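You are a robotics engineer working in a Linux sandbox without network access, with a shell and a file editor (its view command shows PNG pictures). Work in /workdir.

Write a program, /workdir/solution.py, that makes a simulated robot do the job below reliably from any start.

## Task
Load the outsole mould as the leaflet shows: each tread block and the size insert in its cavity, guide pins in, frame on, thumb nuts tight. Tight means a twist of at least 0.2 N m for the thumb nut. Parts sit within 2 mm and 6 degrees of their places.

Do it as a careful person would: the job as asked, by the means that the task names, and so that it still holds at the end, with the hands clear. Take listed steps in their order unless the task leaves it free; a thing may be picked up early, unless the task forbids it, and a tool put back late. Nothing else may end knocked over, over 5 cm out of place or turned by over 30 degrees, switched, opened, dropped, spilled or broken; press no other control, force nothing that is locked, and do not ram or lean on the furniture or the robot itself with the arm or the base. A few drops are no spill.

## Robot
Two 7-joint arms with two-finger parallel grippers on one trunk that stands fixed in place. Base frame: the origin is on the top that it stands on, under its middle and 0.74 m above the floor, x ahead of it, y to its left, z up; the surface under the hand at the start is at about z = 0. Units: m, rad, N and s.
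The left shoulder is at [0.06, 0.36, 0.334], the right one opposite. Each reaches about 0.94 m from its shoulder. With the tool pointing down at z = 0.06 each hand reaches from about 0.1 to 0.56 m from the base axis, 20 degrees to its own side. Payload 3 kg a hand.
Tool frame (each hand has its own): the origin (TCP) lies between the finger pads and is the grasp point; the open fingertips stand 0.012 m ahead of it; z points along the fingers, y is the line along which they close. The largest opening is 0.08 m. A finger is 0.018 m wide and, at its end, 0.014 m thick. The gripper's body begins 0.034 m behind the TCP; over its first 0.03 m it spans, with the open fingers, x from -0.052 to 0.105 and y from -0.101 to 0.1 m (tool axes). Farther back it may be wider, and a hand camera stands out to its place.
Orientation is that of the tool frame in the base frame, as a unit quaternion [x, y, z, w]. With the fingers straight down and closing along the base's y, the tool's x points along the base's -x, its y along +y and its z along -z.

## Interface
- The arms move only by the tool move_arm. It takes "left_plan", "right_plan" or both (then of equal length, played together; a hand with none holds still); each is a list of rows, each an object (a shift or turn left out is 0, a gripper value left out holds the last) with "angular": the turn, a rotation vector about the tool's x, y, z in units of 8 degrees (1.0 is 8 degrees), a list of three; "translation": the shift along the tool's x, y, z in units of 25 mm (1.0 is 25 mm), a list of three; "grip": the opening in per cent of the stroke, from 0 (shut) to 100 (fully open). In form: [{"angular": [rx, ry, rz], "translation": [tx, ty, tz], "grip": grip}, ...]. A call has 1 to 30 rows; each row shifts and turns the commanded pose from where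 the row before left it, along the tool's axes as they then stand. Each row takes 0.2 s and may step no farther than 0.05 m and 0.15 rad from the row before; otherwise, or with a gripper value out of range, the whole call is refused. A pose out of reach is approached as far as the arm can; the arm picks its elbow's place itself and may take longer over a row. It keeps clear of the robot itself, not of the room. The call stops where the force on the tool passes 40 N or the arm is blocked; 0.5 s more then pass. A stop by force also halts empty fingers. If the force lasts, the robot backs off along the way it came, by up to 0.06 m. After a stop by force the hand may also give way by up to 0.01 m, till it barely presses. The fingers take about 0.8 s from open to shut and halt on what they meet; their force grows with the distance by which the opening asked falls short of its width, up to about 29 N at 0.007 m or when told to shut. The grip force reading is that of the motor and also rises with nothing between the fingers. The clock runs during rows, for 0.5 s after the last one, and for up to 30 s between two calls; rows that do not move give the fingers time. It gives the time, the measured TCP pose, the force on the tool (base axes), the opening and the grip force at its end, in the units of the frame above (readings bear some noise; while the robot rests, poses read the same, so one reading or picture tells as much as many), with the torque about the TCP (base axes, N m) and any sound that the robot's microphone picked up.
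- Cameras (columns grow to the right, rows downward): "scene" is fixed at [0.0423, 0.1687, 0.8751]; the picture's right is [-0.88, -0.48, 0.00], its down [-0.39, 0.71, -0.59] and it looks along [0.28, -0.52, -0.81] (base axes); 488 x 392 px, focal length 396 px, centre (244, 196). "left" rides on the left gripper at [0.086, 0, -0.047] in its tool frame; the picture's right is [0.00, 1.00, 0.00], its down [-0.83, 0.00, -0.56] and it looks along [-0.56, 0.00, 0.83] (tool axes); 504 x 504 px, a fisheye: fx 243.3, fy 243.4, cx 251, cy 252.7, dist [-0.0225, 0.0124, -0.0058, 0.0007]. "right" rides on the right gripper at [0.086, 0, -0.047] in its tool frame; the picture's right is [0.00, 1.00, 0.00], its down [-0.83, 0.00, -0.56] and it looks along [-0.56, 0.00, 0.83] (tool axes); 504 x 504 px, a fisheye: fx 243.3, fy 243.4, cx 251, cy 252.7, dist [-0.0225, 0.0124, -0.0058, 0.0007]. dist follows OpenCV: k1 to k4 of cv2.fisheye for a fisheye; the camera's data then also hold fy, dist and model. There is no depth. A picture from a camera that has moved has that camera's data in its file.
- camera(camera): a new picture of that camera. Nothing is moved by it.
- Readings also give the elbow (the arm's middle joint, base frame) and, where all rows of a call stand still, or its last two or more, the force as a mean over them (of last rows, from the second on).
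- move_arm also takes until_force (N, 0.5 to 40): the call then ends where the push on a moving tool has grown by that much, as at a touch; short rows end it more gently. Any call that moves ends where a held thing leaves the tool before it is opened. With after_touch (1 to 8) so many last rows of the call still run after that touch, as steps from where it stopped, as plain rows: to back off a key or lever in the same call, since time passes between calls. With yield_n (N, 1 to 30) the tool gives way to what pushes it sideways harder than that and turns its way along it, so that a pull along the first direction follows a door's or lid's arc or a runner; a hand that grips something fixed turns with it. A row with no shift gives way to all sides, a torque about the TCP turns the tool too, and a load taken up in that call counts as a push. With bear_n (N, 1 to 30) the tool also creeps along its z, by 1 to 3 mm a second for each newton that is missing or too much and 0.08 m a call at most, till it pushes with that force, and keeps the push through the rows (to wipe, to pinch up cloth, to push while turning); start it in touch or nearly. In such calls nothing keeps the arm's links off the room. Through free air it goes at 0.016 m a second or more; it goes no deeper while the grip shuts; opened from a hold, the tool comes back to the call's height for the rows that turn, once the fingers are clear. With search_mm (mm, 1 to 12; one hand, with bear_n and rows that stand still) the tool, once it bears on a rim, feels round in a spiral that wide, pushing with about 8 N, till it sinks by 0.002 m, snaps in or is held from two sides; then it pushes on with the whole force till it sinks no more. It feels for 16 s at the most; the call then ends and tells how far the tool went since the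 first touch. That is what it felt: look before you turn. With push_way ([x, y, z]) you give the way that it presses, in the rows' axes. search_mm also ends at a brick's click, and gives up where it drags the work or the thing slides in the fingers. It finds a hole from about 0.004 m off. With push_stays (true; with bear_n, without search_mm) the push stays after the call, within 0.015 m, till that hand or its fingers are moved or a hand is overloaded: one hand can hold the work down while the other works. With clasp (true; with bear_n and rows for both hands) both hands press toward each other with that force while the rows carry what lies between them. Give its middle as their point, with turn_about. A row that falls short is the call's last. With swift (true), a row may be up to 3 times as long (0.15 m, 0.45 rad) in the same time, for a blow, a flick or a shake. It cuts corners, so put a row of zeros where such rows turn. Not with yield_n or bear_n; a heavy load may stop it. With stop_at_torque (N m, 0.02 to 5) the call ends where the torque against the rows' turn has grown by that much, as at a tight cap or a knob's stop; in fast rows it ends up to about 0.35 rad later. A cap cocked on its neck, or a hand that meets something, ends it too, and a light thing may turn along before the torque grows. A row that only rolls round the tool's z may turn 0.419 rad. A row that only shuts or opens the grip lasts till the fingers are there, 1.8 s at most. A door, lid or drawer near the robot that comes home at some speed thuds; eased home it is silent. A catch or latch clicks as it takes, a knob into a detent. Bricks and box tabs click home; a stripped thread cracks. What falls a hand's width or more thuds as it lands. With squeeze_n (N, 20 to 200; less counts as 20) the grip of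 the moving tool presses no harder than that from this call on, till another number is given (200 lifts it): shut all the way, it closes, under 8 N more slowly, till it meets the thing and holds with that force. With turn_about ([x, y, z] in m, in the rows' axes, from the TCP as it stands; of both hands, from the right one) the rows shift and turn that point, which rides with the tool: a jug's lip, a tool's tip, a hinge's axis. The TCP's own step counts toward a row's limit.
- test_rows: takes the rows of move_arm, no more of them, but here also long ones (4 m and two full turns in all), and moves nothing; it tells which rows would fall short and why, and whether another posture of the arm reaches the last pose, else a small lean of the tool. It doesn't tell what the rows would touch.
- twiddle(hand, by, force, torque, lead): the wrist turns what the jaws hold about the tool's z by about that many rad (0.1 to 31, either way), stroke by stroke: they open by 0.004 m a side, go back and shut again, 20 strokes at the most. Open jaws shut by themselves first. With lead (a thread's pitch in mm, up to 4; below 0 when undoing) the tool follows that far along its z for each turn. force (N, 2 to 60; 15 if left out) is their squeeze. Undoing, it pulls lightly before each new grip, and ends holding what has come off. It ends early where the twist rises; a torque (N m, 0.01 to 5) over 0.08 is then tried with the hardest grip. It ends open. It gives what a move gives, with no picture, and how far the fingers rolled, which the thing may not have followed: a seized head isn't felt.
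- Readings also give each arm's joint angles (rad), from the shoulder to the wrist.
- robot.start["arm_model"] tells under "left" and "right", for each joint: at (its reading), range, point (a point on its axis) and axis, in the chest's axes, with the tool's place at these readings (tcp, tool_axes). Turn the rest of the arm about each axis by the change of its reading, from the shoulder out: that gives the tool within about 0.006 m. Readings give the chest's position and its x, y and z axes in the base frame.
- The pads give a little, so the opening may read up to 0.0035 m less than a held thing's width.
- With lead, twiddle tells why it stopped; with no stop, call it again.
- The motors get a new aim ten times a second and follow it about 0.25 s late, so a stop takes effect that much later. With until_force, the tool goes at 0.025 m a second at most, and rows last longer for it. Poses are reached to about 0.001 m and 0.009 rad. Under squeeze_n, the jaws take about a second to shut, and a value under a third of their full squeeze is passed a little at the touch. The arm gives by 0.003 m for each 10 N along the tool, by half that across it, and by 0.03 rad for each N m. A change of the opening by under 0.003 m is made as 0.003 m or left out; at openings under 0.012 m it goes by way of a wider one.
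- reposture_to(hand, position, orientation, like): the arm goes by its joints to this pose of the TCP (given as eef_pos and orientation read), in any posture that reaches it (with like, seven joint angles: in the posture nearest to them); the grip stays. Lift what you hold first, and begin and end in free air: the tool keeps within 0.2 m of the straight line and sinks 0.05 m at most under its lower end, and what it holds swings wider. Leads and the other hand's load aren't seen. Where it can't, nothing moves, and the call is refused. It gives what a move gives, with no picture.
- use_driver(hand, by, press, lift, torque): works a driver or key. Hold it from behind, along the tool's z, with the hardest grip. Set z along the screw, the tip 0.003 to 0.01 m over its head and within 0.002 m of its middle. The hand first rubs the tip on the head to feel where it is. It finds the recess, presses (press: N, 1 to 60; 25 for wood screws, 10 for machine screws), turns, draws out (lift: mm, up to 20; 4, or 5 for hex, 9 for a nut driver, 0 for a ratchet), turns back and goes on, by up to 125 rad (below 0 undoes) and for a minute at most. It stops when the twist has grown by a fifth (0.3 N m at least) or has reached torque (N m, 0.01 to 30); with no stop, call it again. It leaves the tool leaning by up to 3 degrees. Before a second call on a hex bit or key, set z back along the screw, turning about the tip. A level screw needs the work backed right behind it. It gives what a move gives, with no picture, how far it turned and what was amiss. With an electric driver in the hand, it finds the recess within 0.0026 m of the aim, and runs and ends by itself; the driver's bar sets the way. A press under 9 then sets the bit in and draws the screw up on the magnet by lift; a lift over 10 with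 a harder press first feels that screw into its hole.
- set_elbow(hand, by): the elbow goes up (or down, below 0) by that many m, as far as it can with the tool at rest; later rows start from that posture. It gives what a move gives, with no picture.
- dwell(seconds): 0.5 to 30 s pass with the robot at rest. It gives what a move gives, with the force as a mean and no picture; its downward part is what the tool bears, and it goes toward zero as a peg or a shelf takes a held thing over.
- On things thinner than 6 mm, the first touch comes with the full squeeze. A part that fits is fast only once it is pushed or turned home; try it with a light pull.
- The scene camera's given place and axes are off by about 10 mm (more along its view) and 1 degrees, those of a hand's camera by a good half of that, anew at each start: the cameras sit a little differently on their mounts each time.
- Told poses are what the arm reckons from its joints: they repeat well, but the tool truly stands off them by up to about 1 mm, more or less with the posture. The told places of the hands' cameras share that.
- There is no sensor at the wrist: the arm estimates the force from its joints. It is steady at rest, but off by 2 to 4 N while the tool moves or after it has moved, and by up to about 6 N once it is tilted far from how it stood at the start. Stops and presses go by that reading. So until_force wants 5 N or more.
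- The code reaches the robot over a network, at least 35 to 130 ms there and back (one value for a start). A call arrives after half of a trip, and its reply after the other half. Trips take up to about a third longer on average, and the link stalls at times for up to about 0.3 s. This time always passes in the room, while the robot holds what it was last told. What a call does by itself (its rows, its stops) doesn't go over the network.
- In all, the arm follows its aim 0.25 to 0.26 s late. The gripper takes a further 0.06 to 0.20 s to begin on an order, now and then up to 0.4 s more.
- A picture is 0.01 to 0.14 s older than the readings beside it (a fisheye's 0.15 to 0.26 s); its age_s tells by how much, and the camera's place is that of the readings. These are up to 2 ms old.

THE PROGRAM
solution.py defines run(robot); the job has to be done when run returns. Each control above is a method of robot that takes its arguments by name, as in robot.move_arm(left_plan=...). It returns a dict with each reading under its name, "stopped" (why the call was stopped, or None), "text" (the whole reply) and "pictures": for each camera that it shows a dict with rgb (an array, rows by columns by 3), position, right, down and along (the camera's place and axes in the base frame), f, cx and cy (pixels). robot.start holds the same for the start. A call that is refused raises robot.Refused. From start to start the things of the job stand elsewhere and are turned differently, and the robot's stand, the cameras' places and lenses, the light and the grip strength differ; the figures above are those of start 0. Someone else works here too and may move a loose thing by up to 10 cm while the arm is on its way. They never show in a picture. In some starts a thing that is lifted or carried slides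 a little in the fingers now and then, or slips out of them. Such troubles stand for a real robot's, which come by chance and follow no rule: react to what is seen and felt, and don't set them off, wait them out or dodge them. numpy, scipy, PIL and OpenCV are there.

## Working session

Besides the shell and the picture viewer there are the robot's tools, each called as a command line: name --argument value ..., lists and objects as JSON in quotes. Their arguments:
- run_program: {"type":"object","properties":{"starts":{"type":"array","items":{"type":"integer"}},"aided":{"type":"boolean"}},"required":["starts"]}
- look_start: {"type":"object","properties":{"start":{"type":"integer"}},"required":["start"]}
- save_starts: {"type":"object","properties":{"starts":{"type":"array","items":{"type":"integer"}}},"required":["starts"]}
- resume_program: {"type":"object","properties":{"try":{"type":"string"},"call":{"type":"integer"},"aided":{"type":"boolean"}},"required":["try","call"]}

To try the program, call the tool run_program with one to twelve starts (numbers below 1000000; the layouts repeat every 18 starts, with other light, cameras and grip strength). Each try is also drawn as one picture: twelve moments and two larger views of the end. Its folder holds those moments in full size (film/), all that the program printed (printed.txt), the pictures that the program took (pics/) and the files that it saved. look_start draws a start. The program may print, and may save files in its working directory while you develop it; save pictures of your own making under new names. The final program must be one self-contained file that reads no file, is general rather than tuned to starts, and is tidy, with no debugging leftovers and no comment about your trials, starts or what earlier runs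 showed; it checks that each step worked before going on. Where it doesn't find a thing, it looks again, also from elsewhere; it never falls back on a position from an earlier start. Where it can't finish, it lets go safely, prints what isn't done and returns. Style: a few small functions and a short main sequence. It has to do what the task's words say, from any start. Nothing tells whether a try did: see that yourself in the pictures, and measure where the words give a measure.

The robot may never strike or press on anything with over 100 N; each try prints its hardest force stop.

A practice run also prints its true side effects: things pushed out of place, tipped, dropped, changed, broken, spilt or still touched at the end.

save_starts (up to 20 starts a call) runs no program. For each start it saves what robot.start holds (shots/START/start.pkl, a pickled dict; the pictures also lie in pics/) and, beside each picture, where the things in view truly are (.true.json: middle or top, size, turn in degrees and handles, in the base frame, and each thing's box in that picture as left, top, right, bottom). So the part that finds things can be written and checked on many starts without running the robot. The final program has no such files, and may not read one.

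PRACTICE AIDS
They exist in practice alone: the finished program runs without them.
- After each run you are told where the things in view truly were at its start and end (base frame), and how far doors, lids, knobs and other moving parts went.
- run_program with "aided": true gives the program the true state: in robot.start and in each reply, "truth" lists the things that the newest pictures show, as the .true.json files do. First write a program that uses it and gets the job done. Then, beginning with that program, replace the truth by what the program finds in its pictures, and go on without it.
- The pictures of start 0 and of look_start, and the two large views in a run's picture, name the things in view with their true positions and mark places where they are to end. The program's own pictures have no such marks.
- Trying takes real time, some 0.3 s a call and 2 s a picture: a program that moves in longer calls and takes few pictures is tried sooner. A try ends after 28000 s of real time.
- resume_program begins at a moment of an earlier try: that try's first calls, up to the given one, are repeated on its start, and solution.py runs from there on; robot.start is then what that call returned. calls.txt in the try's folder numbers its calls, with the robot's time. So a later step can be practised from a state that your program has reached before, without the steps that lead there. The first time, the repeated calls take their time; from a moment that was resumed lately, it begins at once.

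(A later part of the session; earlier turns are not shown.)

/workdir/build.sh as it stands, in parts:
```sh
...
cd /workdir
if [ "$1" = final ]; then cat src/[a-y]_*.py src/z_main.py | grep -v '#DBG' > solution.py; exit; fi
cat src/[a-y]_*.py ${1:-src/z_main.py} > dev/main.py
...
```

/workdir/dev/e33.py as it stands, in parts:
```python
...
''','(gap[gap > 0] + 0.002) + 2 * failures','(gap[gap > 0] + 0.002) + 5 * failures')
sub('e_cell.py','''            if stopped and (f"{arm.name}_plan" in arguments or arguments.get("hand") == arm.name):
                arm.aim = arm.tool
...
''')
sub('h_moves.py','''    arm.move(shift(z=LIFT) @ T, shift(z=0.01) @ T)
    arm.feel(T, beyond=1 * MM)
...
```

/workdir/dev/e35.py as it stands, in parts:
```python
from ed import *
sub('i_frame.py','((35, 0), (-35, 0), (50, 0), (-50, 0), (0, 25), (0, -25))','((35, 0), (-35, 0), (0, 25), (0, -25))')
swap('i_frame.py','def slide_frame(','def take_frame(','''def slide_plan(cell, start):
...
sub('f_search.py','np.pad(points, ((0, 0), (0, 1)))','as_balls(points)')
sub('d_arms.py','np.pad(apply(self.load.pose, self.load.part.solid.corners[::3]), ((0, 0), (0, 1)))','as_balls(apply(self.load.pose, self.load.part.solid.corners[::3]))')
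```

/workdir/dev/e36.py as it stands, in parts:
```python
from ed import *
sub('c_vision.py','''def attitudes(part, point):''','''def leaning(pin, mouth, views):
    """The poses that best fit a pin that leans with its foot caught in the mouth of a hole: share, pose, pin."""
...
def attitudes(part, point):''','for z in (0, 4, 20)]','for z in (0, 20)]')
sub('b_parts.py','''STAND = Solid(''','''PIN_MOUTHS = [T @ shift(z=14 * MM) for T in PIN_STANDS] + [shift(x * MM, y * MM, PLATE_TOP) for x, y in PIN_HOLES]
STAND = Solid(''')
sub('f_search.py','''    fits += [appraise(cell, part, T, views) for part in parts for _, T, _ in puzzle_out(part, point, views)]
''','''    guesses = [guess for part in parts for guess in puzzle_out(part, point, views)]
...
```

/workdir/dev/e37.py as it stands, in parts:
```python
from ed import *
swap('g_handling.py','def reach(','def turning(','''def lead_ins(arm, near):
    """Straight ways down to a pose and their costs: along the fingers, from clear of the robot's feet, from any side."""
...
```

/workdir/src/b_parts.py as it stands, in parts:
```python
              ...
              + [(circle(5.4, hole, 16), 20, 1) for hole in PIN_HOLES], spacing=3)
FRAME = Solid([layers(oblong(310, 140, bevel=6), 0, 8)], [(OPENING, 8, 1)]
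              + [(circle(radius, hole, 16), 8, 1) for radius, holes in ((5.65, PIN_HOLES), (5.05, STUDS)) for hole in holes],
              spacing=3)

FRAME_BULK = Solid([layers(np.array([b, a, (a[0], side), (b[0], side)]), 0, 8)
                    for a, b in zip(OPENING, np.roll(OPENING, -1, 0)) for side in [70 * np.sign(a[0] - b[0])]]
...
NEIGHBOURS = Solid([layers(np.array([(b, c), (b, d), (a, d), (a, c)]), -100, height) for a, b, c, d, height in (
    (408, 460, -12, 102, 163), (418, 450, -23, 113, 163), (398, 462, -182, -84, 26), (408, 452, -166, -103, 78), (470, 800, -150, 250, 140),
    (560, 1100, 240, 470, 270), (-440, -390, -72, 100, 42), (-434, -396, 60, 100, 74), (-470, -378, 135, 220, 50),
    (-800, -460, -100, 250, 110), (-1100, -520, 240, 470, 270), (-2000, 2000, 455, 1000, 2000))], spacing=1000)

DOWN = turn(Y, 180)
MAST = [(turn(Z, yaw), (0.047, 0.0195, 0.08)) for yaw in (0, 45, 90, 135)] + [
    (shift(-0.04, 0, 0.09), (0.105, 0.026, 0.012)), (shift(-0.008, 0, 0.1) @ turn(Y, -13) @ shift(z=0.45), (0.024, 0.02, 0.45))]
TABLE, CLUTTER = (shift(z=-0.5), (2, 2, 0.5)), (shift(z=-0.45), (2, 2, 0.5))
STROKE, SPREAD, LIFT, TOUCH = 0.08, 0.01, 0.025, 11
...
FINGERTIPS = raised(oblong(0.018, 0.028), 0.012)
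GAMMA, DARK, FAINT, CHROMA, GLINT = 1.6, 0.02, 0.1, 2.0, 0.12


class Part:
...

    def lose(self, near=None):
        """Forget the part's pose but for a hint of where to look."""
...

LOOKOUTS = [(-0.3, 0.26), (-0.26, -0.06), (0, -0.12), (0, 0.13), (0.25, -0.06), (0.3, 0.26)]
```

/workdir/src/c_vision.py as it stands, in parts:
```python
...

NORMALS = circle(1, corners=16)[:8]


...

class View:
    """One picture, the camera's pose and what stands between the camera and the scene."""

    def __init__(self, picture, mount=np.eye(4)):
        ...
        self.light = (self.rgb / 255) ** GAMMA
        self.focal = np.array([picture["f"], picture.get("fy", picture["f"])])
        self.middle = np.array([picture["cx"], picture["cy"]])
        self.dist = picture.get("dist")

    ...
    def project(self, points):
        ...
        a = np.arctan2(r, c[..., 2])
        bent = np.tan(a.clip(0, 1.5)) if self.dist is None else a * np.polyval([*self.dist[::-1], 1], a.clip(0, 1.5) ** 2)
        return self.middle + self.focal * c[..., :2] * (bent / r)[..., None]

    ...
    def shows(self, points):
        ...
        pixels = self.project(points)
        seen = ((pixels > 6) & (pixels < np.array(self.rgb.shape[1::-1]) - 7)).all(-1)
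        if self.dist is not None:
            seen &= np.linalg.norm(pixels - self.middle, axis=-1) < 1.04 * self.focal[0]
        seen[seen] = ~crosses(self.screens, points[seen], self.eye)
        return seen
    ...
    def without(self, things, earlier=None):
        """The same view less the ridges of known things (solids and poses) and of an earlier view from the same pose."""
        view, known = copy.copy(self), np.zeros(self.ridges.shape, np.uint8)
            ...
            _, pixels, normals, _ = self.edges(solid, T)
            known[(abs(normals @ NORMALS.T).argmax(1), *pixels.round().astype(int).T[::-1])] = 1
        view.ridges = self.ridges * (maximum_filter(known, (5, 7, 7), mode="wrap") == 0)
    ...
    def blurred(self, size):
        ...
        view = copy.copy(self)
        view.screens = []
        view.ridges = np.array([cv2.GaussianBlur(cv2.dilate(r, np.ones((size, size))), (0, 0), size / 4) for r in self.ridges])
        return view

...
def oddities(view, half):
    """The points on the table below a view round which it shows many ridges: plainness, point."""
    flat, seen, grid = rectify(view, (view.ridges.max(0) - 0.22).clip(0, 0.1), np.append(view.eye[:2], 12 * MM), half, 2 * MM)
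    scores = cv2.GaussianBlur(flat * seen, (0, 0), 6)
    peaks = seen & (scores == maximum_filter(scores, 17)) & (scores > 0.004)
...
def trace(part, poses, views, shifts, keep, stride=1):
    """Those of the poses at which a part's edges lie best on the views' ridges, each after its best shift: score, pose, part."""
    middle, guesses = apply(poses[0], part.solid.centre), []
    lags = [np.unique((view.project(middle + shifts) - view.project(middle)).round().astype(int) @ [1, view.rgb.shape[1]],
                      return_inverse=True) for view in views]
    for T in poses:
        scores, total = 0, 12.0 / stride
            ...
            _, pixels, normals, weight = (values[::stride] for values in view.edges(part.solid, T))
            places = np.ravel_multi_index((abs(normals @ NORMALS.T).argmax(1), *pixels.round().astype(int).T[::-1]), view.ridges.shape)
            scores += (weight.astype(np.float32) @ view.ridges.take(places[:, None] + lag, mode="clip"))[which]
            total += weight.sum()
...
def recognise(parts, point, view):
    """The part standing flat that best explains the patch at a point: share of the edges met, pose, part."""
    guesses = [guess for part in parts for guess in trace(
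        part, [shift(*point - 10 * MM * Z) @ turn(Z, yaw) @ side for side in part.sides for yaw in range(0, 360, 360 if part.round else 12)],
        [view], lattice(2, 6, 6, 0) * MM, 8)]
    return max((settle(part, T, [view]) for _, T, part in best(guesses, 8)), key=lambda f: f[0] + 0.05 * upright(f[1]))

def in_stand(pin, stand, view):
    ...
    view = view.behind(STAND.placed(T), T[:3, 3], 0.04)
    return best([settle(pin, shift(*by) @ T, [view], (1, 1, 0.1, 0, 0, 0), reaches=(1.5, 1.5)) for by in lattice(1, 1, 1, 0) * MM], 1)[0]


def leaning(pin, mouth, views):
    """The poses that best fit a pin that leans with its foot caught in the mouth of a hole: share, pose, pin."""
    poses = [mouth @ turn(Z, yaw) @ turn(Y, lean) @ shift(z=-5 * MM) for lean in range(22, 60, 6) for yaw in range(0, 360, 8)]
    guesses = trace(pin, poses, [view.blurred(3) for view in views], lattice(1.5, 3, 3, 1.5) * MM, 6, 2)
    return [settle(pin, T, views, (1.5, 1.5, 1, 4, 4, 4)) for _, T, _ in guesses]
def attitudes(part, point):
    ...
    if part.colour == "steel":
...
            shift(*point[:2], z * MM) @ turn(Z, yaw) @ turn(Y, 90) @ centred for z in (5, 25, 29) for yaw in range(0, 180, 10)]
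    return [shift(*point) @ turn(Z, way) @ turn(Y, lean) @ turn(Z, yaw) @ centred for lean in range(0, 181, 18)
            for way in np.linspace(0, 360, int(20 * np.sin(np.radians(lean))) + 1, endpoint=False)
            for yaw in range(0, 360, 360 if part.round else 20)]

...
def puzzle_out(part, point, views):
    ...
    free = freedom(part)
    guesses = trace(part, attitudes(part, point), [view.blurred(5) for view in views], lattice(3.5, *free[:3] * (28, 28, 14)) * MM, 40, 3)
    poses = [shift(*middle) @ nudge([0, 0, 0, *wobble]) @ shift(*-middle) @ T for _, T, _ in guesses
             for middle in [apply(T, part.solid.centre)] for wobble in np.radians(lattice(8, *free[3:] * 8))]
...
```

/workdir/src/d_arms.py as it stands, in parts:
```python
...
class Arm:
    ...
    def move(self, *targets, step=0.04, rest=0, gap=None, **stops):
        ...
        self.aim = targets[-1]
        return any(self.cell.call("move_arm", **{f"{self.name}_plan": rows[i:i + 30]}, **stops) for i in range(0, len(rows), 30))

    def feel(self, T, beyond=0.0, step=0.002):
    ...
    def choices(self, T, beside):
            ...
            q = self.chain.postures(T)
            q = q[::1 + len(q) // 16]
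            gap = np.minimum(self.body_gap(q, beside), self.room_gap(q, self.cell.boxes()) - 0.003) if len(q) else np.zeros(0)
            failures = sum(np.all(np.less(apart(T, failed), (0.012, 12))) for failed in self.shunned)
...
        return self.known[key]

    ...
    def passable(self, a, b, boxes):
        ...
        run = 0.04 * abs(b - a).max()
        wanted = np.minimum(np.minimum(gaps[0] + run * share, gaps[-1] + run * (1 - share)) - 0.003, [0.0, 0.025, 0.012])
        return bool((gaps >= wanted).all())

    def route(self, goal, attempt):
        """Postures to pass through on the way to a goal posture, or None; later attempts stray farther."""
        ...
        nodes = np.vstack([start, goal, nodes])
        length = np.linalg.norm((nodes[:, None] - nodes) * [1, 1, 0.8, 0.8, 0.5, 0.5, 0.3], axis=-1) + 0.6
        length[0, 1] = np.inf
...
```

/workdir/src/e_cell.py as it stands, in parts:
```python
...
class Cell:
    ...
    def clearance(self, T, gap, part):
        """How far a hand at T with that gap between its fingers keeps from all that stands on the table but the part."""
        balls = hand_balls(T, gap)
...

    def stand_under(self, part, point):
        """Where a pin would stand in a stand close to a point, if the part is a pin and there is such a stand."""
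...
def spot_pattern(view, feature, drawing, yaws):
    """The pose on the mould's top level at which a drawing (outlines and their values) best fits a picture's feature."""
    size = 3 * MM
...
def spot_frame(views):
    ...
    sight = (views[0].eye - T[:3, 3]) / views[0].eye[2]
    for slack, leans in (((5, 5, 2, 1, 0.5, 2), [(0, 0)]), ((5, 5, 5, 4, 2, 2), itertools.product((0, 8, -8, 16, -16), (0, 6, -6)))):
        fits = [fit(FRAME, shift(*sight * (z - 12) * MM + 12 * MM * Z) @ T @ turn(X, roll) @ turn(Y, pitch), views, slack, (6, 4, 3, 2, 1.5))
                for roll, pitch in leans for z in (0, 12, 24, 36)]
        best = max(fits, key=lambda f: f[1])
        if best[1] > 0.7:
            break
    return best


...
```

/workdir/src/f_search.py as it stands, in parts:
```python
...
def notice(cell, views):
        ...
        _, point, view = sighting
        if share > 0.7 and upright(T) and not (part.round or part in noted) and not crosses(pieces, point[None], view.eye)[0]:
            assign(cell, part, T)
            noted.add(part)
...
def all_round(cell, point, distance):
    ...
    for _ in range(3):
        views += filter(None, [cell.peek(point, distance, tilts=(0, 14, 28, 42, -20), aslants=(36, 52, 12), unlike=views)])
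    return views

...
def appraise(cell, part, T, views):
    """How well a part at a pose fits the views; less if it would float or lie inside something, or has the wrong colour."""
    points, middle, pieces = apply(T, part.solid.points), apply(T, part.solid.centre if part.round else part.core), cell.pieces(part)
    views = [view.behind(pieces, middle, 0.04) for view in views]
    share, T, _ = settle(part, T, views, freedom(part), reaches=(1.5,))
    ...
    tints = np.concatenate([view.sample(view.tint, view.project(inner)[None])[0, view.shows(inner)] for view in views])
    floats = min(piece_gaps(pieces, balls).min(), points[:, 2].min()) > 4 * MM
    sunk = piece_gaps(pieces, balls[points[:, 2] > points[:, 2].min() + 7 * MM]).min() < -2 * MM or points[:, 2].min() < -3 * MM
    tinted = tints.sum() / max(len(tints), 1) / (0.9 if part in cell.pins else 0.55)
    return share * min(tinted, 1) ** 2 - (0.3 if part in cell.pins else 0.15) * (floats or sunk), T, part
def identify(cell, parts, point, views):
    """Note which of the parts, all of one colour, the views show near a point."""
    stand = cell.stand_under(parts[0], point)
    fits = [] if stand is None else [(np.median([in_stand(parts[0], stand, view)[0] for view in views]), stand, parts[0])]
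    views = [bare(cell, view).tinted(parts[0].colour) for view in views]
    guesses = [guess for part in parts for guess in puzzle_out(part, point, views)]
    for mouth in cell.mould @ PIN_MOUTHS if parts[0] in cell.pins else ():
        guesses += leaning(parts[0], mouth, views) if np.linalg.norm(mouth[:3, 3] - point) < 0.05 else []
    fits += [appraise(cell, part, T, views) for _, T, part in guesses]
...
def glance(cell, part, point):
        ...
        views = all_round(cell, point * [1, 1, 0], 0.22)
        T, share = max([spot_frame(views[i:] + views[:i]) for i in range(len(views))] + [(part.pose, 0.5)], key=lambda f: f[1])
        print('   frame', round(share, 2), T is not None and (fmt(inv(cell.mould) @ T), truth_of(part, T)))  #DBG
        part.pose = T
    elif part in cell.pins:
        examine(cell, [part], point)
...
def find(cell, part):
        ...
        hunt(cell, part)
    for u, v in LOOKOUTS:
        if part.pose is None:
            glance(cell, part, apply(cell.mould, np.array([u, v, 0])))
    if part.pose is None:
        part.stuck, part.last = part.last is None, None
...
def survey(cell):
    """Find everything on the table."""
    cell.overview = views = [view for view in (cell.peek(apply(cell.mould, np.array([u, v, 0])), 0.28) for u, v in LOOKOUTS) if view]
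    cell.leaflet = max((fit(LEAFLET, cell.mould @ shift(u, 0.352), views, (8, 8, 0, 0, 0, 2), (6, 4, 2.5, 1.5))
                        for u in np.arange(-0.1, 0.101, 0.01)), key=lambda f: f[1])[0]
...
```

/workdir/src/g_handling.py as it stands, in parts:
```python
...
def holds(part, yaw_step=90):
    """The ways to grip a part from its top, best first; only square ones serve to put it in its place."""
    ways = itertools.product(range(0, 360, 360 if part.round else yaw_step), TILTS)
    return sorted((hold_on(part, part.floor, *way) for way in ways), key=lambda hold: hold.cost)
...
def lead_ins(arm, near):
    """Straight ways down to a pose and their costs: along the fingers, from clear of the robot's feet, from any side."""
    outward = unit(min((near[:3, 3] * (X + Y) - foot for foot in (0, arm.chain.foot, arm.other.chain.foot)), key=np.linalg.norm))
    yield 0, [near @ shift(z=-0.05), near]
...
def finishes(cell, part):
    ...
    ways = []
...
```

```bash
cd /workdir/dev; cp -r ../src ../src_033b; cat > e38.py <<'E'
from ed import *
sub('b_parts.py','''FRAME = Solid([layers(oblong(310, 140, bevel=6), 0, 8)], [(OPENING, 8, 1)]
              + [(circle(radius, hole, 16), 8, 1) for radius, holes in ((5.65, PIN_HOLES), (5.05, STUDS)) for hole in holes],
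              spacing=3)

''','''FRAME = Solid([layers(oblong(310, 140, bevel=6), 0, 8)],
              [(OPENING, 8, 1)] + [(circle(5.65, hole, 16), 8, 1) for hole in PIN_HOLES]
              + [(circle(5.05, hole, 16), 8, 1) for hole in STUDS], spacing=3)
''','''    (408, 460, -12, 102, 163), (418, 450, -23, 113, 163), (398, 462, -182, -84, 26), (408, 452, -166, -103, 78), (470, 800, -150, 250, 140),
    (560, 1100, 240, 470, 270), (-440, -390, -72, 100, 42), (-434, -396, 60, 100, 74), (-470, -378, 135, 220, 50),
    (-800, -460, -100, 250, 110), (-1100, -520, 240, 470, 270), (-2000, 2000, 455, 1000, 2000))], spacing=1000)
''','''    (408, 460, -12, 102, 163), (418, 450, -23, 113, 163), (398, 462, -182, -84, 26), (408, 452, -166, -103, 78),
    (470, 800, -150, 250, 140), (560, 1100, 240, 470, 270), (-440, -390, -72, 100, 42), (-434, -396, 60, 100, 74),
    (-470, -378, 135, 220, 50), (-800, -460, -100, 250, 110), (-1100, -520, 240, 470, 270),
    (-2000, 2000, 455, 1000, 2000))], spacing=1000)
LOOKOUTS = np.array([(-0.3, 0.26, 0), (-0.26, -0.06, 0), (0, -0.12, 0), (0, 0.13, 0), (0.25, -0.06, 0), (0.3, 0.26, 0)])
''','''    (shift(-0.04, 0, 0.09), (0.105, 0.026, 0.012)), (shift(-0.008''','''    (shift(-0.04, 0, 0.09), (0.105, 0.026, 0.012)),
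    (shift(-0.008''','''

LOOKOUTS = [(-0.3, 0.26), (-0.26, -0.06), (0, -0.12), (0, 0.13), (0.25, -0.06), (0.3, 0.26)]
''','','''GAMMA, DARK, FAINT, CHROMA, GLINT = 1.6, 0.02, 0.1, 2.0, 0.12
''','')
sub('c_vision.py','''NORMALS = circle(1, corners=16)[:8]
''','''GAMMA, DARK, FAINT, CHROMA, GLINT = 1.6, 0.02, 0.1, 2.0, 0.12
NORMALS = circle(1, corners=16)[:8]
''','''        bent = np.tan(a.clip(0, 1.5)) if self.dist is None else a * np.polyval([*self.dist[::-1], 1], a.clip(0, 1.5) ** 2)
''','''        bent = a * np.polyval([*self.dist[::-1], 1], a.clip(0, 1.5) ** 2)
''','''[picture["f"], picture.get("fy", picture["f"])]''','''[picture["f"], picture["fy"]]''','picture.get("dist")','picture["dist"]',
'''        seen = ((pixels > 6) & (pixels < np.array(self.rgb.shape[1::-1]) - 7)).all(-1)
        if self.dist is not None:
            seen &= np.linalg.norm(pixels - self.middle, axis=-1) < 1.04 * self.focal[0]
''','''        seen = ((pixels > 6) & (pixels < np.array(self.rgb.shape[1::-1]) - 7)).all(-1)
        seen &= np.linalg.norm(pixels - self.middle, axis=-1) < 1.04 * self.focal[0]
''','"""One picture, the camera\'s pose','"""One picture of a hand\'s camera, the camera\'s pose',
'known things (solids and poses) and of an earlier view from the same pose.','known things (solids, poses) and of an earlier view from the same pose.',
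'''        view.screens = []
        view.ridges = np.array([cv2.GaussianBlur(cv2.dilate(r, np.ones((size, size))), (0, 0), size / 4) for r in self.ridges])
''','''        view.screens, patch = [], np.ones((size, size))
        view.ridges = np.array([cv2.GaussianBlur(cv2.dilate(ridge, patch), (0, 0), size / 4) for ridge in self.ridges])
''','''    flat, seen, grid = rectify(view, (view.ridges.max(0) - 0.22).clip(0, 0.1), np.append(view.eye[:2], 12 * MM), half, 2 * MM)
''','''    ridges = (view.ridges.max(0) - 0.22).clip(0, 0.1)
    flat, seen, grid = rectify(view, ridges, np.append(view.eye[:2], 12 * MM), half, 2 * MM)
''',"Those of the poses at which a part's edges lie best on the views' ridges, each after its best shift: score, pose, part.",
"The poses that, after their best shifts, lay a part's edges best on the views' ridges: score, pose, part.",
'''    lags = [np.unique((view.project(middle + shifts) - view.project(middle)).round().astype(int) @ [1, view.rgb.shape[1]],
                      return_inverse=True) for view in views]
''','''    steps = [(view.project(middle + shifts) - view.project(middle)).round().astype(int) for view in views]
    lags = [np.unique(step @ [1, view.rgb.shape[1]], return_inverse=True) for step, view in zip(steps, views)]
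''','''            places = np.ravel_multi_index((abs(normals @ NORMALS.T).argmax(1), *pixels.round().astype(int).T[::-1]), view.ridges.shape)
''','''            places = np.ravel_multi_index(ridge_index(pixels, normals), view.ridges.shape)
''','''known[(abs(normals @ NORMALS.T).argmax(1), *pixels.round().astype(int).T[::-1])] = 1''','known[ridge_index(pixels, normals)] = 1',
'''class View:''','''def ridge_index(pixels, normals):
    return abs(normals @ NORMALS.T).argmax(1), *pixels.round().astype(int).T[::-1]


class View:''','''    guesses = [guess for part in parts for guess in trace(
        part, [shift(*point - 10 * MM * Z) @ turn(Z, yaw) @ side for side in part.sides for yaw in range(0, 360, 360 if part.round else 12)],
        [view], lattice(2, 6, 6, 0) * MM, 8)]
''','''    guesses = []
    for part in parts:
        poses = [shift(*point - 10 * MM * Z) @ turn(Z, yaw) @ side for side in part.sides for yaw in part.yaws(12)]
        guesses += trace(part, poses, [view], lattice(2, 6, 6, 0) * MM, 8)
''','''    return best([settle(pin, shift(*by) @ T, [view], (1, 1, 0.1, 0, 0, 0), reaches=(1.5, 1.5)) for by in lattice(1, 1, 1, 0) * MM], 1)[0]
''','''    return best([settle(pin, shift(*by) @ T, [view], (1, 1, 0.1, 0, 0, 0), reaches=(1.5, 1.5))
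                 for by in lattice(1, 1, 1, 0) * MM], 1)[0]
''','''shift(z=-5 * MM) for lean in range(22, 60, 6) for yaw''','''shift(z=-5 * MM)
             for lean in range(22, 60, 6) for yaw''','''        return [shift(*point[:2], z * MM) for z in (0, 20)] + [
            shift(*point[:2], z * MM) @ turn(Z, yaw) @ turn(Y, 90) @ centred for z in (5, 25, 29) for yaw in range(0, 180, 10)]
''','''        lying = [turn(Z, yaw) @ turn(Y, 90) @ centred for yaw in range(0, 180, 10)]
        return ([shift(*point[:2], z * MM) for z in (0, 20)]
                + [shift(*point[:2], z * MM) @ T for z in (5, 25, 29) for T in lying])
''','for yaw in range(0, 360, 360 if part.round else 20)]','for yaw in part.yaws(20)]',
'''    guesses = trace(part, attitudes(part, point), [view.blurred(5) for view in views], lattice(3.5, *free[:3] * (28, 28, 14)) * MM, 40, 3)
''','''    shifts = lattice(3.5, *free[:3] * (28, 28, 14)) * MM
    guesses = trace(part, attitudes(part, point), [view.blurred(5) for view in views], shifts, 40, 3)
''')
sub('b_parts.py','''    def lose(self''','''    def yaws(self, step):
        """The turns about its own axis that make a difference, in steps of degrees."""
        return range(0, 360, 360 if self.round else step)

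    def lose(self''')
sub('d_arms.py','''        return any(self.cell.call("move_arm", **{f"{self.name}_plan": rows[i:i + 30]}, **stops) for i in range(0, len(rows), 30))
''','''        plans = ({f"{self.name}_plan": rows[i:i + 30]} for i in range(0, len(rows), 30))
        return any(self.cell.call("move_arm", **plan, **stops) for plan in plans)
''','''            q = q[::1 + len(q) // 16]
            gap = np.minimum(self.body_gap(q, beside), self.room_gap(q, self.cell.boxes()) - 0.003) if len(q) else np.zeros(0)
            failures = sum(np.all(np.less(apart(T, failed), (0.012, 12))) for failed in self.shunned)
            self.known[key] = q[gap > 0], self.chain.strain(q[gap > 0]) + 0.004 / (gap[gap > 0] + 0.002) + 5 * failures
''','''            q, gap = q[::1 + len(q) // 16], np.zeros(0)
            if len(q):
                gap = np.minimum(self.body_gap(q, beside), self.room_gap(q, self.cell.boxes()) - 0.003)
            failures = sum(np.all(np.less(apart(T, failed), (0.012, 12))) for failed in self.shunned)
            self.known[key] = q[gap > 0], self.chain.strain(q[gap > 0]) + 0.004 / (gap[gap > 0] + 0.002) + 5 * failures
''','''        wanted = np.minimum(np.minimum(gaps[0] + run * share, gaps[-1] + run * (1 - share)) - 0.003, [0.0, 0.025, 0.012])
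        return bool((gaps >= wanted).all())
''','''        widening = np.minimum(gaps[0] + run * share, gaps[-1] + run * (1 - share)) - 0.003
        return bool((gaps >= np.minimum(widening, [0.0, 0.025, 0.012])).all())
''')
swap('d_arms.py','    def route(','        length = np.linalg','''    def waypoints(self, start, goal, boxes, attempt):
        """Free postures above and round the way between two postures; later attempts stray farther."""
        rng, nodes = self.cell.rng, [self.rest]
        for share, rise, out in itertools.product((0, 0.3, 0.5, 0.7, 1), (0.07, 0.14, 0.24), (0, 0.1)):
            between = start + share * (goal - start)
            T = self.chain.forward(between)[0]
            q = self.chain.postures(shift(*rise * Z + out * unit(T[:3, 3] * [1, 1, 0] - self.chain.foot)) @ T)
            nodes += list(q[np.argsort(abs(q - between).sum(1))[:1]])
        nodes = np.array(nodes)
        scattered = nodes[rng.integers(len(nodes), size=120)] + rng.normal(0, 0.3 + 0.07 * attempt, (120, 7))
        nodes = np.vstack([nodes, scattered]) if attempt < 2 else scattered
        return nodes[(self.chain.spare(nodes) > 0.06) & (self.leeway(nodes, boxes) > [0.01, 0.035, 0.025]).all(1)]

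    def route(self, goal, attempt):
        """Postures to pass through on the way to a goal posture, or None."""
        start, boxes = self.joints, self.cell.boxes() + [CLUTTER]
        if not attempt and self.passable(start, goal, boxes):
            return [goal]
        nodes = np.vstack([start, goal, self.waypoints(start, goal, boxes, attempt)])
''')
sub('e_cell.py','How far a hand at T with that gap between its fingers keeps from all that stands on the table but the part.','How far a hand at T with that gap between its fingers keeps from all on the table but the part.',
"The pose on the mould's top level at which a drawing (outlines and their values) best fits a picture's feature.","The pose at the mould's top level at which a drawing (outlines and values) best fits a picture's feature.",
'''    for slack, leans in (((5, 5, 2, 1, 0.5, 2), [(0, 0)]), ((5, 5, 5, 4, 2, 2), itertools.product((0, 8, -8, 16, -16), (0, 6, -6)))):
        fits = [fit(FRAME, shift(*sight * (z - 12) * MM + 12 * MM * Z) @ T @ turn(X, roll) @ turn(Y, pitch), views, slack, (6, 4, 3, 2, 1.5))
                for roll, pitch in leans for z in (0, 12, 24, 36)]
        best = max(fits, key=lambda f: f[1])
        if best[1] > 0.7:
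            break
    return best
''','''    guesses = [shift(*sight * (z - 12) * MM + 12 * MM * Z) @ T for z in (0, 12, 24, 36)]
    leans = [turn(X, roll) @ turn(Y, pitch) for roll in (0, 8, -8, 16, -16) for pitch in (0, 6, -6)]
    for slack, tilts in (((5, 5, 2, 1, 0.5, 2), leans[:1]), ((5, 5, 5, 4, 2, 2), leans)):
        fits = [fit(FRAME, guess @ tilt, views, slack, (6, 4, 3, 2, 1.5)) for tilt in tilts for guess in guesses]
        T, share = max(fits, key=lambda f: f[1])
        if share > 0.7:
            break
    return T, share
''','''    def stand_under(''','''    def frame_at(self):
        """The frame's solid and pose in a list, if it is known where it lies."""
        return [] if self.frame.pose is None else [(FRAME, self.frame.pose)]

    def stand_under(''' if False else '    def stand_under(')
sub('f_search.py','''        if share > 0.7 and upright(T) and not (part.round or part in noted) and not crosses(pieces, point[None], view.eye)[0]:
''','''        plain = share > 0.7 and upright(T) and not crosses(pieces, point[None], view.eye)[0]
        if plain and not part.round and part not in noted:
''','''        views += filter(None, [cell.peek(point, distance, tilts=(0, 14, 28, 42, -20), aslants=(36, 52, 12), unlike=views)])
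''','''        view = cell.peek(point, distance, tilts=(0, 14, 28, 42, -20), aslants=(36, 52, 12), unlike=views)
        views += [view] if view else []
''',"How well a part at a pose fits the views; less if it would float or lie inside something, or has the wrong colour.",
"How well a part at a pose fits the views; less if it would float, lie in something or have the wrong colour.",
'''    points, middle, pieces = apply(T, part.solid.points), apply(T, part.solid.centre if part.round else part.core), cell.pieces(part)
''','''    points, middle = apply(T, part.solid.points), apply(T, part.solid.centre if part.round else part.core)
    pieces, lowest = cell.pieces(part), points[:, 2].min()
''','''    floats = min(piece_gaps(pieces, balls).min(), points[:, 2].min()) > 4 * MM
    sunk = piece_gaps(pieces, balls[points[:, 2] > points[:, 2].min() + 7 * MM]).min() < -2 * MM or points[:, 2].min() < -3 * MM
''','''    floats = min(piece_gaps(pieces, balls).min(), lowest) > 4 * MM
    sunk = piece_gaps(pieces, balls[points[:, 2] > lowest + 7 * MM]).min() < -2 * MM or lowest < -3 * MM
''','''    stand = cell.stand_under(parts[0], point)
    fits = [] if stand is None else [(np.median([in_stand(parts[0], stand, view)[0] for view in views]), stand, parts[0])]
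    views = [bare(cell, view).tinted(parts[0].colour) for view in views]
''','''    first, stand = parts[0], cell.stand_under(parts[0], point)
    fits = [] if stand is None else [(np.median([in_stand(first, stand, view)[0] for view in views]), stand, first)]
    views = [bare(cell, view).tinted(first.colour) for view in views]
''','if parts[0] in cell.pins else ():','if first in cell.pins else ():','leaning(parts[0],','leaning(first,',
'''        T, share = max([spot_frame(views[i:] + views[:i]) for i in range(len(views))] + [(part.pose, 0.5)], key=lambda f: f[1])
        print('   frame', round(share, 2), T is not None and (fmt(inv(cell.mould) @ T), truth_of(part, T)))  #DBG
        part.pose = T
''','''        fits = [spot_frame(views[i:] + views[:i]) for i in range(len(views))]
        part.pose = max(fits + [(part.pose, 0.5)], key=lambda f: f[1])[0]
        print('   frame', [round(f[1], 2) for f in fits], part.pose is not None and (fmt(inv(cell.mould) @ part.pose), truth_of(part, part.pose)))  #DBG
''','''    cell.overview = views = [view for view in (cell.peek(apply(cell.mould, np.array([u, v, 0])), 0.28) for u, v in LOOKOUTS) if view]
''','''    cell.overview = views = list(filter(None, (cell.peek(point, 0.28) for point in apply(cell.mould, LOOKOUTS))))
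''','''    for u, v in LOOKOUTS:
        if part.pose is None:
            glance(cell, part, apply(cell.mould, np.array([u, v, 0])))
''','''    for point in apply(cell.mould, LOOKOUTS):
        if part.pose is None:
            glance(cell, part, point)
''')
sub('g_handling.py','Straight ways down to a pose and their costs: along the fingers, from clear of the robot\'s feet, from any side.',
"Straight ways down to a pose and their costs: along the fingers, from off the robot's feet, from any side.",
'''    outward = unit(min((near[:3, 3] * (X + Y) - foot for foot in (0, arm.chain.foot, arm.other.chain.foot)), key=np.linalg.norm))
''','''    feet = 0, arm.chain.foot, arm.other.chain.foot
    outward = unit(min((near[:3, 3] * (X + Y) - foot for foot in feet), key=np.linalg.norm))
''','''    ways = []
    for hold, arm in itertools.product(holds(part), cell.arms):
        if hold.cost < min([way[0] for way in ways], default=np.inf) + (0 if part in cell.nuts else 1):
            goal = cell.mould @ part.place
            end = turning(cell, arm, part, hold) if part in cell.nuts else reach(cell, arm, part, hold, alike(part, goal))
''','''    ways, goals = [], alike(part, cell.mould @ part.place)
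    for hold, arm in itertools.product(holds(part), cell.arms):
        if hold.cost < min([way[0] for way in ways], default=np.inf) + (0 if part in cell.nuts else 1):
            end = turning(cell, arm, part, hold) if part in cell.nuts else reach(cell, arm, part, hold, goals)
''','''    for yaw, tilt, rise, aside in itertools.product(range(0, 360, 10 if cramped else 30), (-25, -22, -15, 0, 15, 30, 45),
                                                    *(((0, 4, 8, 13, 19), (0, 8, -8)) if cramped else ((0, 4, 8), (0,)))):
''','''    step, rises, asides = (10, (0, 4, 8, 13, 19), (0, 8, -8)) if cramped else (30, (0, 4, 8), (0,))
    for yaw, tilt, rise, aside in itertools.product(range(0, 360, step), (-25, -22, -15, 0, 15, 30, 45), rises, asides):
''','''            cost = 3 * (1 - gain) + skew + abs(tilt) / 200 + rise / 6
            found.append(Hold(tool, np.ptp(y), cost / (1 + 2 * cramped) + abs(aside) / 8 + cramped * squint(x, y, z) / (2 * MM)))
''','''            cost = 3 * (1 - gain) + skew + abs(tilt) / 200 + rise / 6
            cost = cost / 3 + abs(aside) / 8 + squint(x, y, z) / (2 * MM) if cramped else cost
            found.append(Hold(tool, np.ptp(y), cost))
''','''    spots = apply(cell.mould, np.array([(u, v, 0.01) for u in np.arange(-0.36, 0.37, 0.03) for v in np.arange(-0.15, 0.2, 0.03)]))
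    pieces = cell.pieces() + NEIGHBOURS.placed(cell.mould) + (FRAME.placed(cell.frame.pose) if cell.frame.pose is not None else [])
''','''    spots = apply(cell.mould, MM * np.array([(u, v, 10) for u in range(-360, 370, 30) for v in range(-150, 200, 30)]))
    pieces = cell.pieces() + NEIGHBOURS.placed(cell.mould)
    pieces += [] if cell.frame.pose is None else FRAME.placed(cell.frame.pose)
''','itertools.product(range(0, 360, 360 if part.round else yaw_step), TILTS)','itertools.product(part.yaws(yaw_step), TILTS)')
sub('h_moves.py','''    things = [(other.solid, other.pose) for other in cell.parts if (other.done or other.turned) and other is not cell.frame]
''','''    things = [(part.solid, part.pose) for part in cell.fillings + cell.pins + cell.nuts if part.done or part.turned]
''','def set_aside(cell, arm, end):','def set_aside(arm, end):')
sub('i_frame.py','''    count = max(len(rows_between(arm.aim, T, step)) for arm, T in zip(cell.arms, targets))
    plans = {f"{arm.name}_plan": rows_between(arm.aim, T, step, count) + [{}] * rest for arm, T in zip(cell.arms, targets)}
    for arm, T in zip(cell.arms, targets):
        arm.aim = T
''','''    count, plans = max(len(rows_between(arm.aim, T, step)) for arm, T in zip(cell.arms, targets)), {}
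    for arm, T in zip(cell.arms, targets):
        plans[f"{arm.name}_plan"], arm.aim = rows_between(arm.aim, T, step, count), T
''','step=0.02, rest=0, **stops):\n    """Move both','step=0.02, **stops):\n    """Move both',
'''    return [first @ nudge(six * share) for share in np.linspace(0, 1, 2 + int(max(abs(six[5]) / 0.2, np.linalg.norm(six[:3]) / 0.05)))]
''','''    count = 2 + int(max(abs(six[5]) / 0.2, np.linalg.norm(six[:3]) / 0.05))
    return [first @ nudge(six * share) for share in np.linspace(0, 1, count)]
''','''    return [Hold(hand_pose(rail + 9 * MM * np.sin(np.radians(tilt)) * Z, yaw, tilt) @ shift(z=-0.012), RAIL_WIDTH, tilt / 80)
            for yaw in (90, 270) for tilt in (0, 15, 27, 34, 42)]
''','''    return [Hold(hand_pose(rail + 9 * MM * np.sin(np.radians(tilt)) * Z, yaw, tilt) @ shift(z=-0.012),
                 RAIL_WIDTH, tilt / 80) for yaw in (90, 270) for tilt in (0, 15, 27, 34, 42)]
''','''    free = [[hold for hold in rail_holds(rail) if cell.clearance(start @ hold.tool, RAIL_WIDTH + SPREAD, cell.frame) > 0]
''','''    free = [[hold for hold in rail_holds(rail) if cell.clearance(start @ hold.tool, RAIL_GAP, cell.frame) > 0]
''','''                    best = cheapest(best, (cost + other_cost + left.cost + right.cost, (left, right), (path[0], other_path[0])))
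''','''                    cost += other_cost + left.cost + right.cost
                    best = cheapest(best, (cost, (left, right), (path[0], other_path[0])))
''','''    others = np.vstack([apply(part.pose, part.solid.points) for part in cell.parts if part is not frame and part.pose is not None])
''','''    others = np.vstack([apply(part.pose, part.solid.points) for part in cell.parts
                        if part is not frame and part.pose is not None])
''','RAIL_WIDTH + SPREAD','RAIL_GAP','''RAIL_WIDTH, CARRY_HEIGHT, FRAME_DROPS = 27 * MM, 0.062, (3.5 * MM, 13.5 * MM)
''','''RAIL_WIDTH, RAIL_GAP, CARRY_HEIGHT, FRAME_DROP = 27 * MM, 37 * MM, 62 * MM, 13.5 * MM
''','FRAME_DROPS[1]','FRAME_DROP','''    frame.lose(goal[:3, 3])
    for _ in range(3):
        heights = [height_over(arm, T, apply(goal, rail * (X + Y) + frame.top * Z)) for arm, T, rail in zip(cell.arms, tools, END_RAILS)]
''','''    frame.lose(goal[:3, 3])
    tops = apply(goal, END_RAILS * (X + Y) + frame.top * Z)
    for _ in range(3):
        heights = [height_over(arm, T, top) for arm, T, top in zip(cell.arms, tools, tops)]
''')
sub('z_main.py','''        (set_aside if not direct else start_thread if part in cell.nuts else insert)(cell, arm, end)
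''','''        if direct:
            (start_thread if part in cell.nuts else insert)(cell, arm, end)
        else:
            set_aside(arm, end)
''','set_aside(cell, arm, end)','set_aside(arm, end)',
'''    strays = [other for other in cell.parts if other not in (part, cell.frame) and not other.done and cell.on_mould(other)]
''','''    strays = [other for other in cell.parts if not (other in (part, cell.frame) or other.done) and cell.on_mould(other)]
''','''            load(cell, part)
    except Trouble as trouble:
        print(f"Stopped''','''            load(cell, part)
    except (Trouble, robot.Refused) as trouble:
        print(f"Stopped''')
E
python3 e38.py && python3 lint.py; cd ..; ./build.sh;  grep -n '.\{121,\}' src/*.py | grep -v '#DBG' | cut -c1-170; grep -n "FRAME_DROPS\|rest=" src/i_frame.py
```

```text
once: []
long load_frame 28
undefined: set()
2032 lines; 0 over 120
```

```bash
cd /workdir/dev; python3 b9.py "range(0,24,2)" > /tmp/a0 2>&1 & (python3 s1.py | grep -v "frame plan"; python3 l1.py 2>&1 | head -3; timeout 200 python3 t19.py 0 2>&1 | tail -5) > /tmp/a1 2>&1; wait; cat /tmp/a0 /tmp/a1
```

```text
14heel guid-(4,0)0.49  032_start37 left [35.0 0.0 0.0 | -0.0 -0.0 0.0]
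032_start38 right [-35.0 0.0 0.0 | -0.0 0.0 0.0]
   examined heel guide pin 0.65 slant 39 [-301.7  227.4   33.3] 3 TRUE [ 0.8 -0.3 -1.3] yaw 44 tilt 38 call 0
left lean to 49 by 0, side 0 0.2396081991114658 0.018545338783646212 0.34501241744193994 0.4199169636821655 [-1.9 -0.0 37.3 | -169.7 -0.4 -59.7]
   examined heel guide pin 0.77 slant 38 [-301.5  229.1   31.7] 3 TRUE [-1.  -0.1  0.3] yaw 44 tilt 38 call 0
0 -0.35 l0.3+0.8t22 r0.4+1.4t22 l0.6+1.0 l0.4+0.7t12 r0.5+1.0t48 l0.4+0.8t22 l0.3+1.1t22 l0.8+2.2t22 [r0.8 t0 1s] r0.6+0.6t48 r0.5+0.8t48 r0.8+1.3t28 l0.3+0.4 r0.3+1.2t28 7
```

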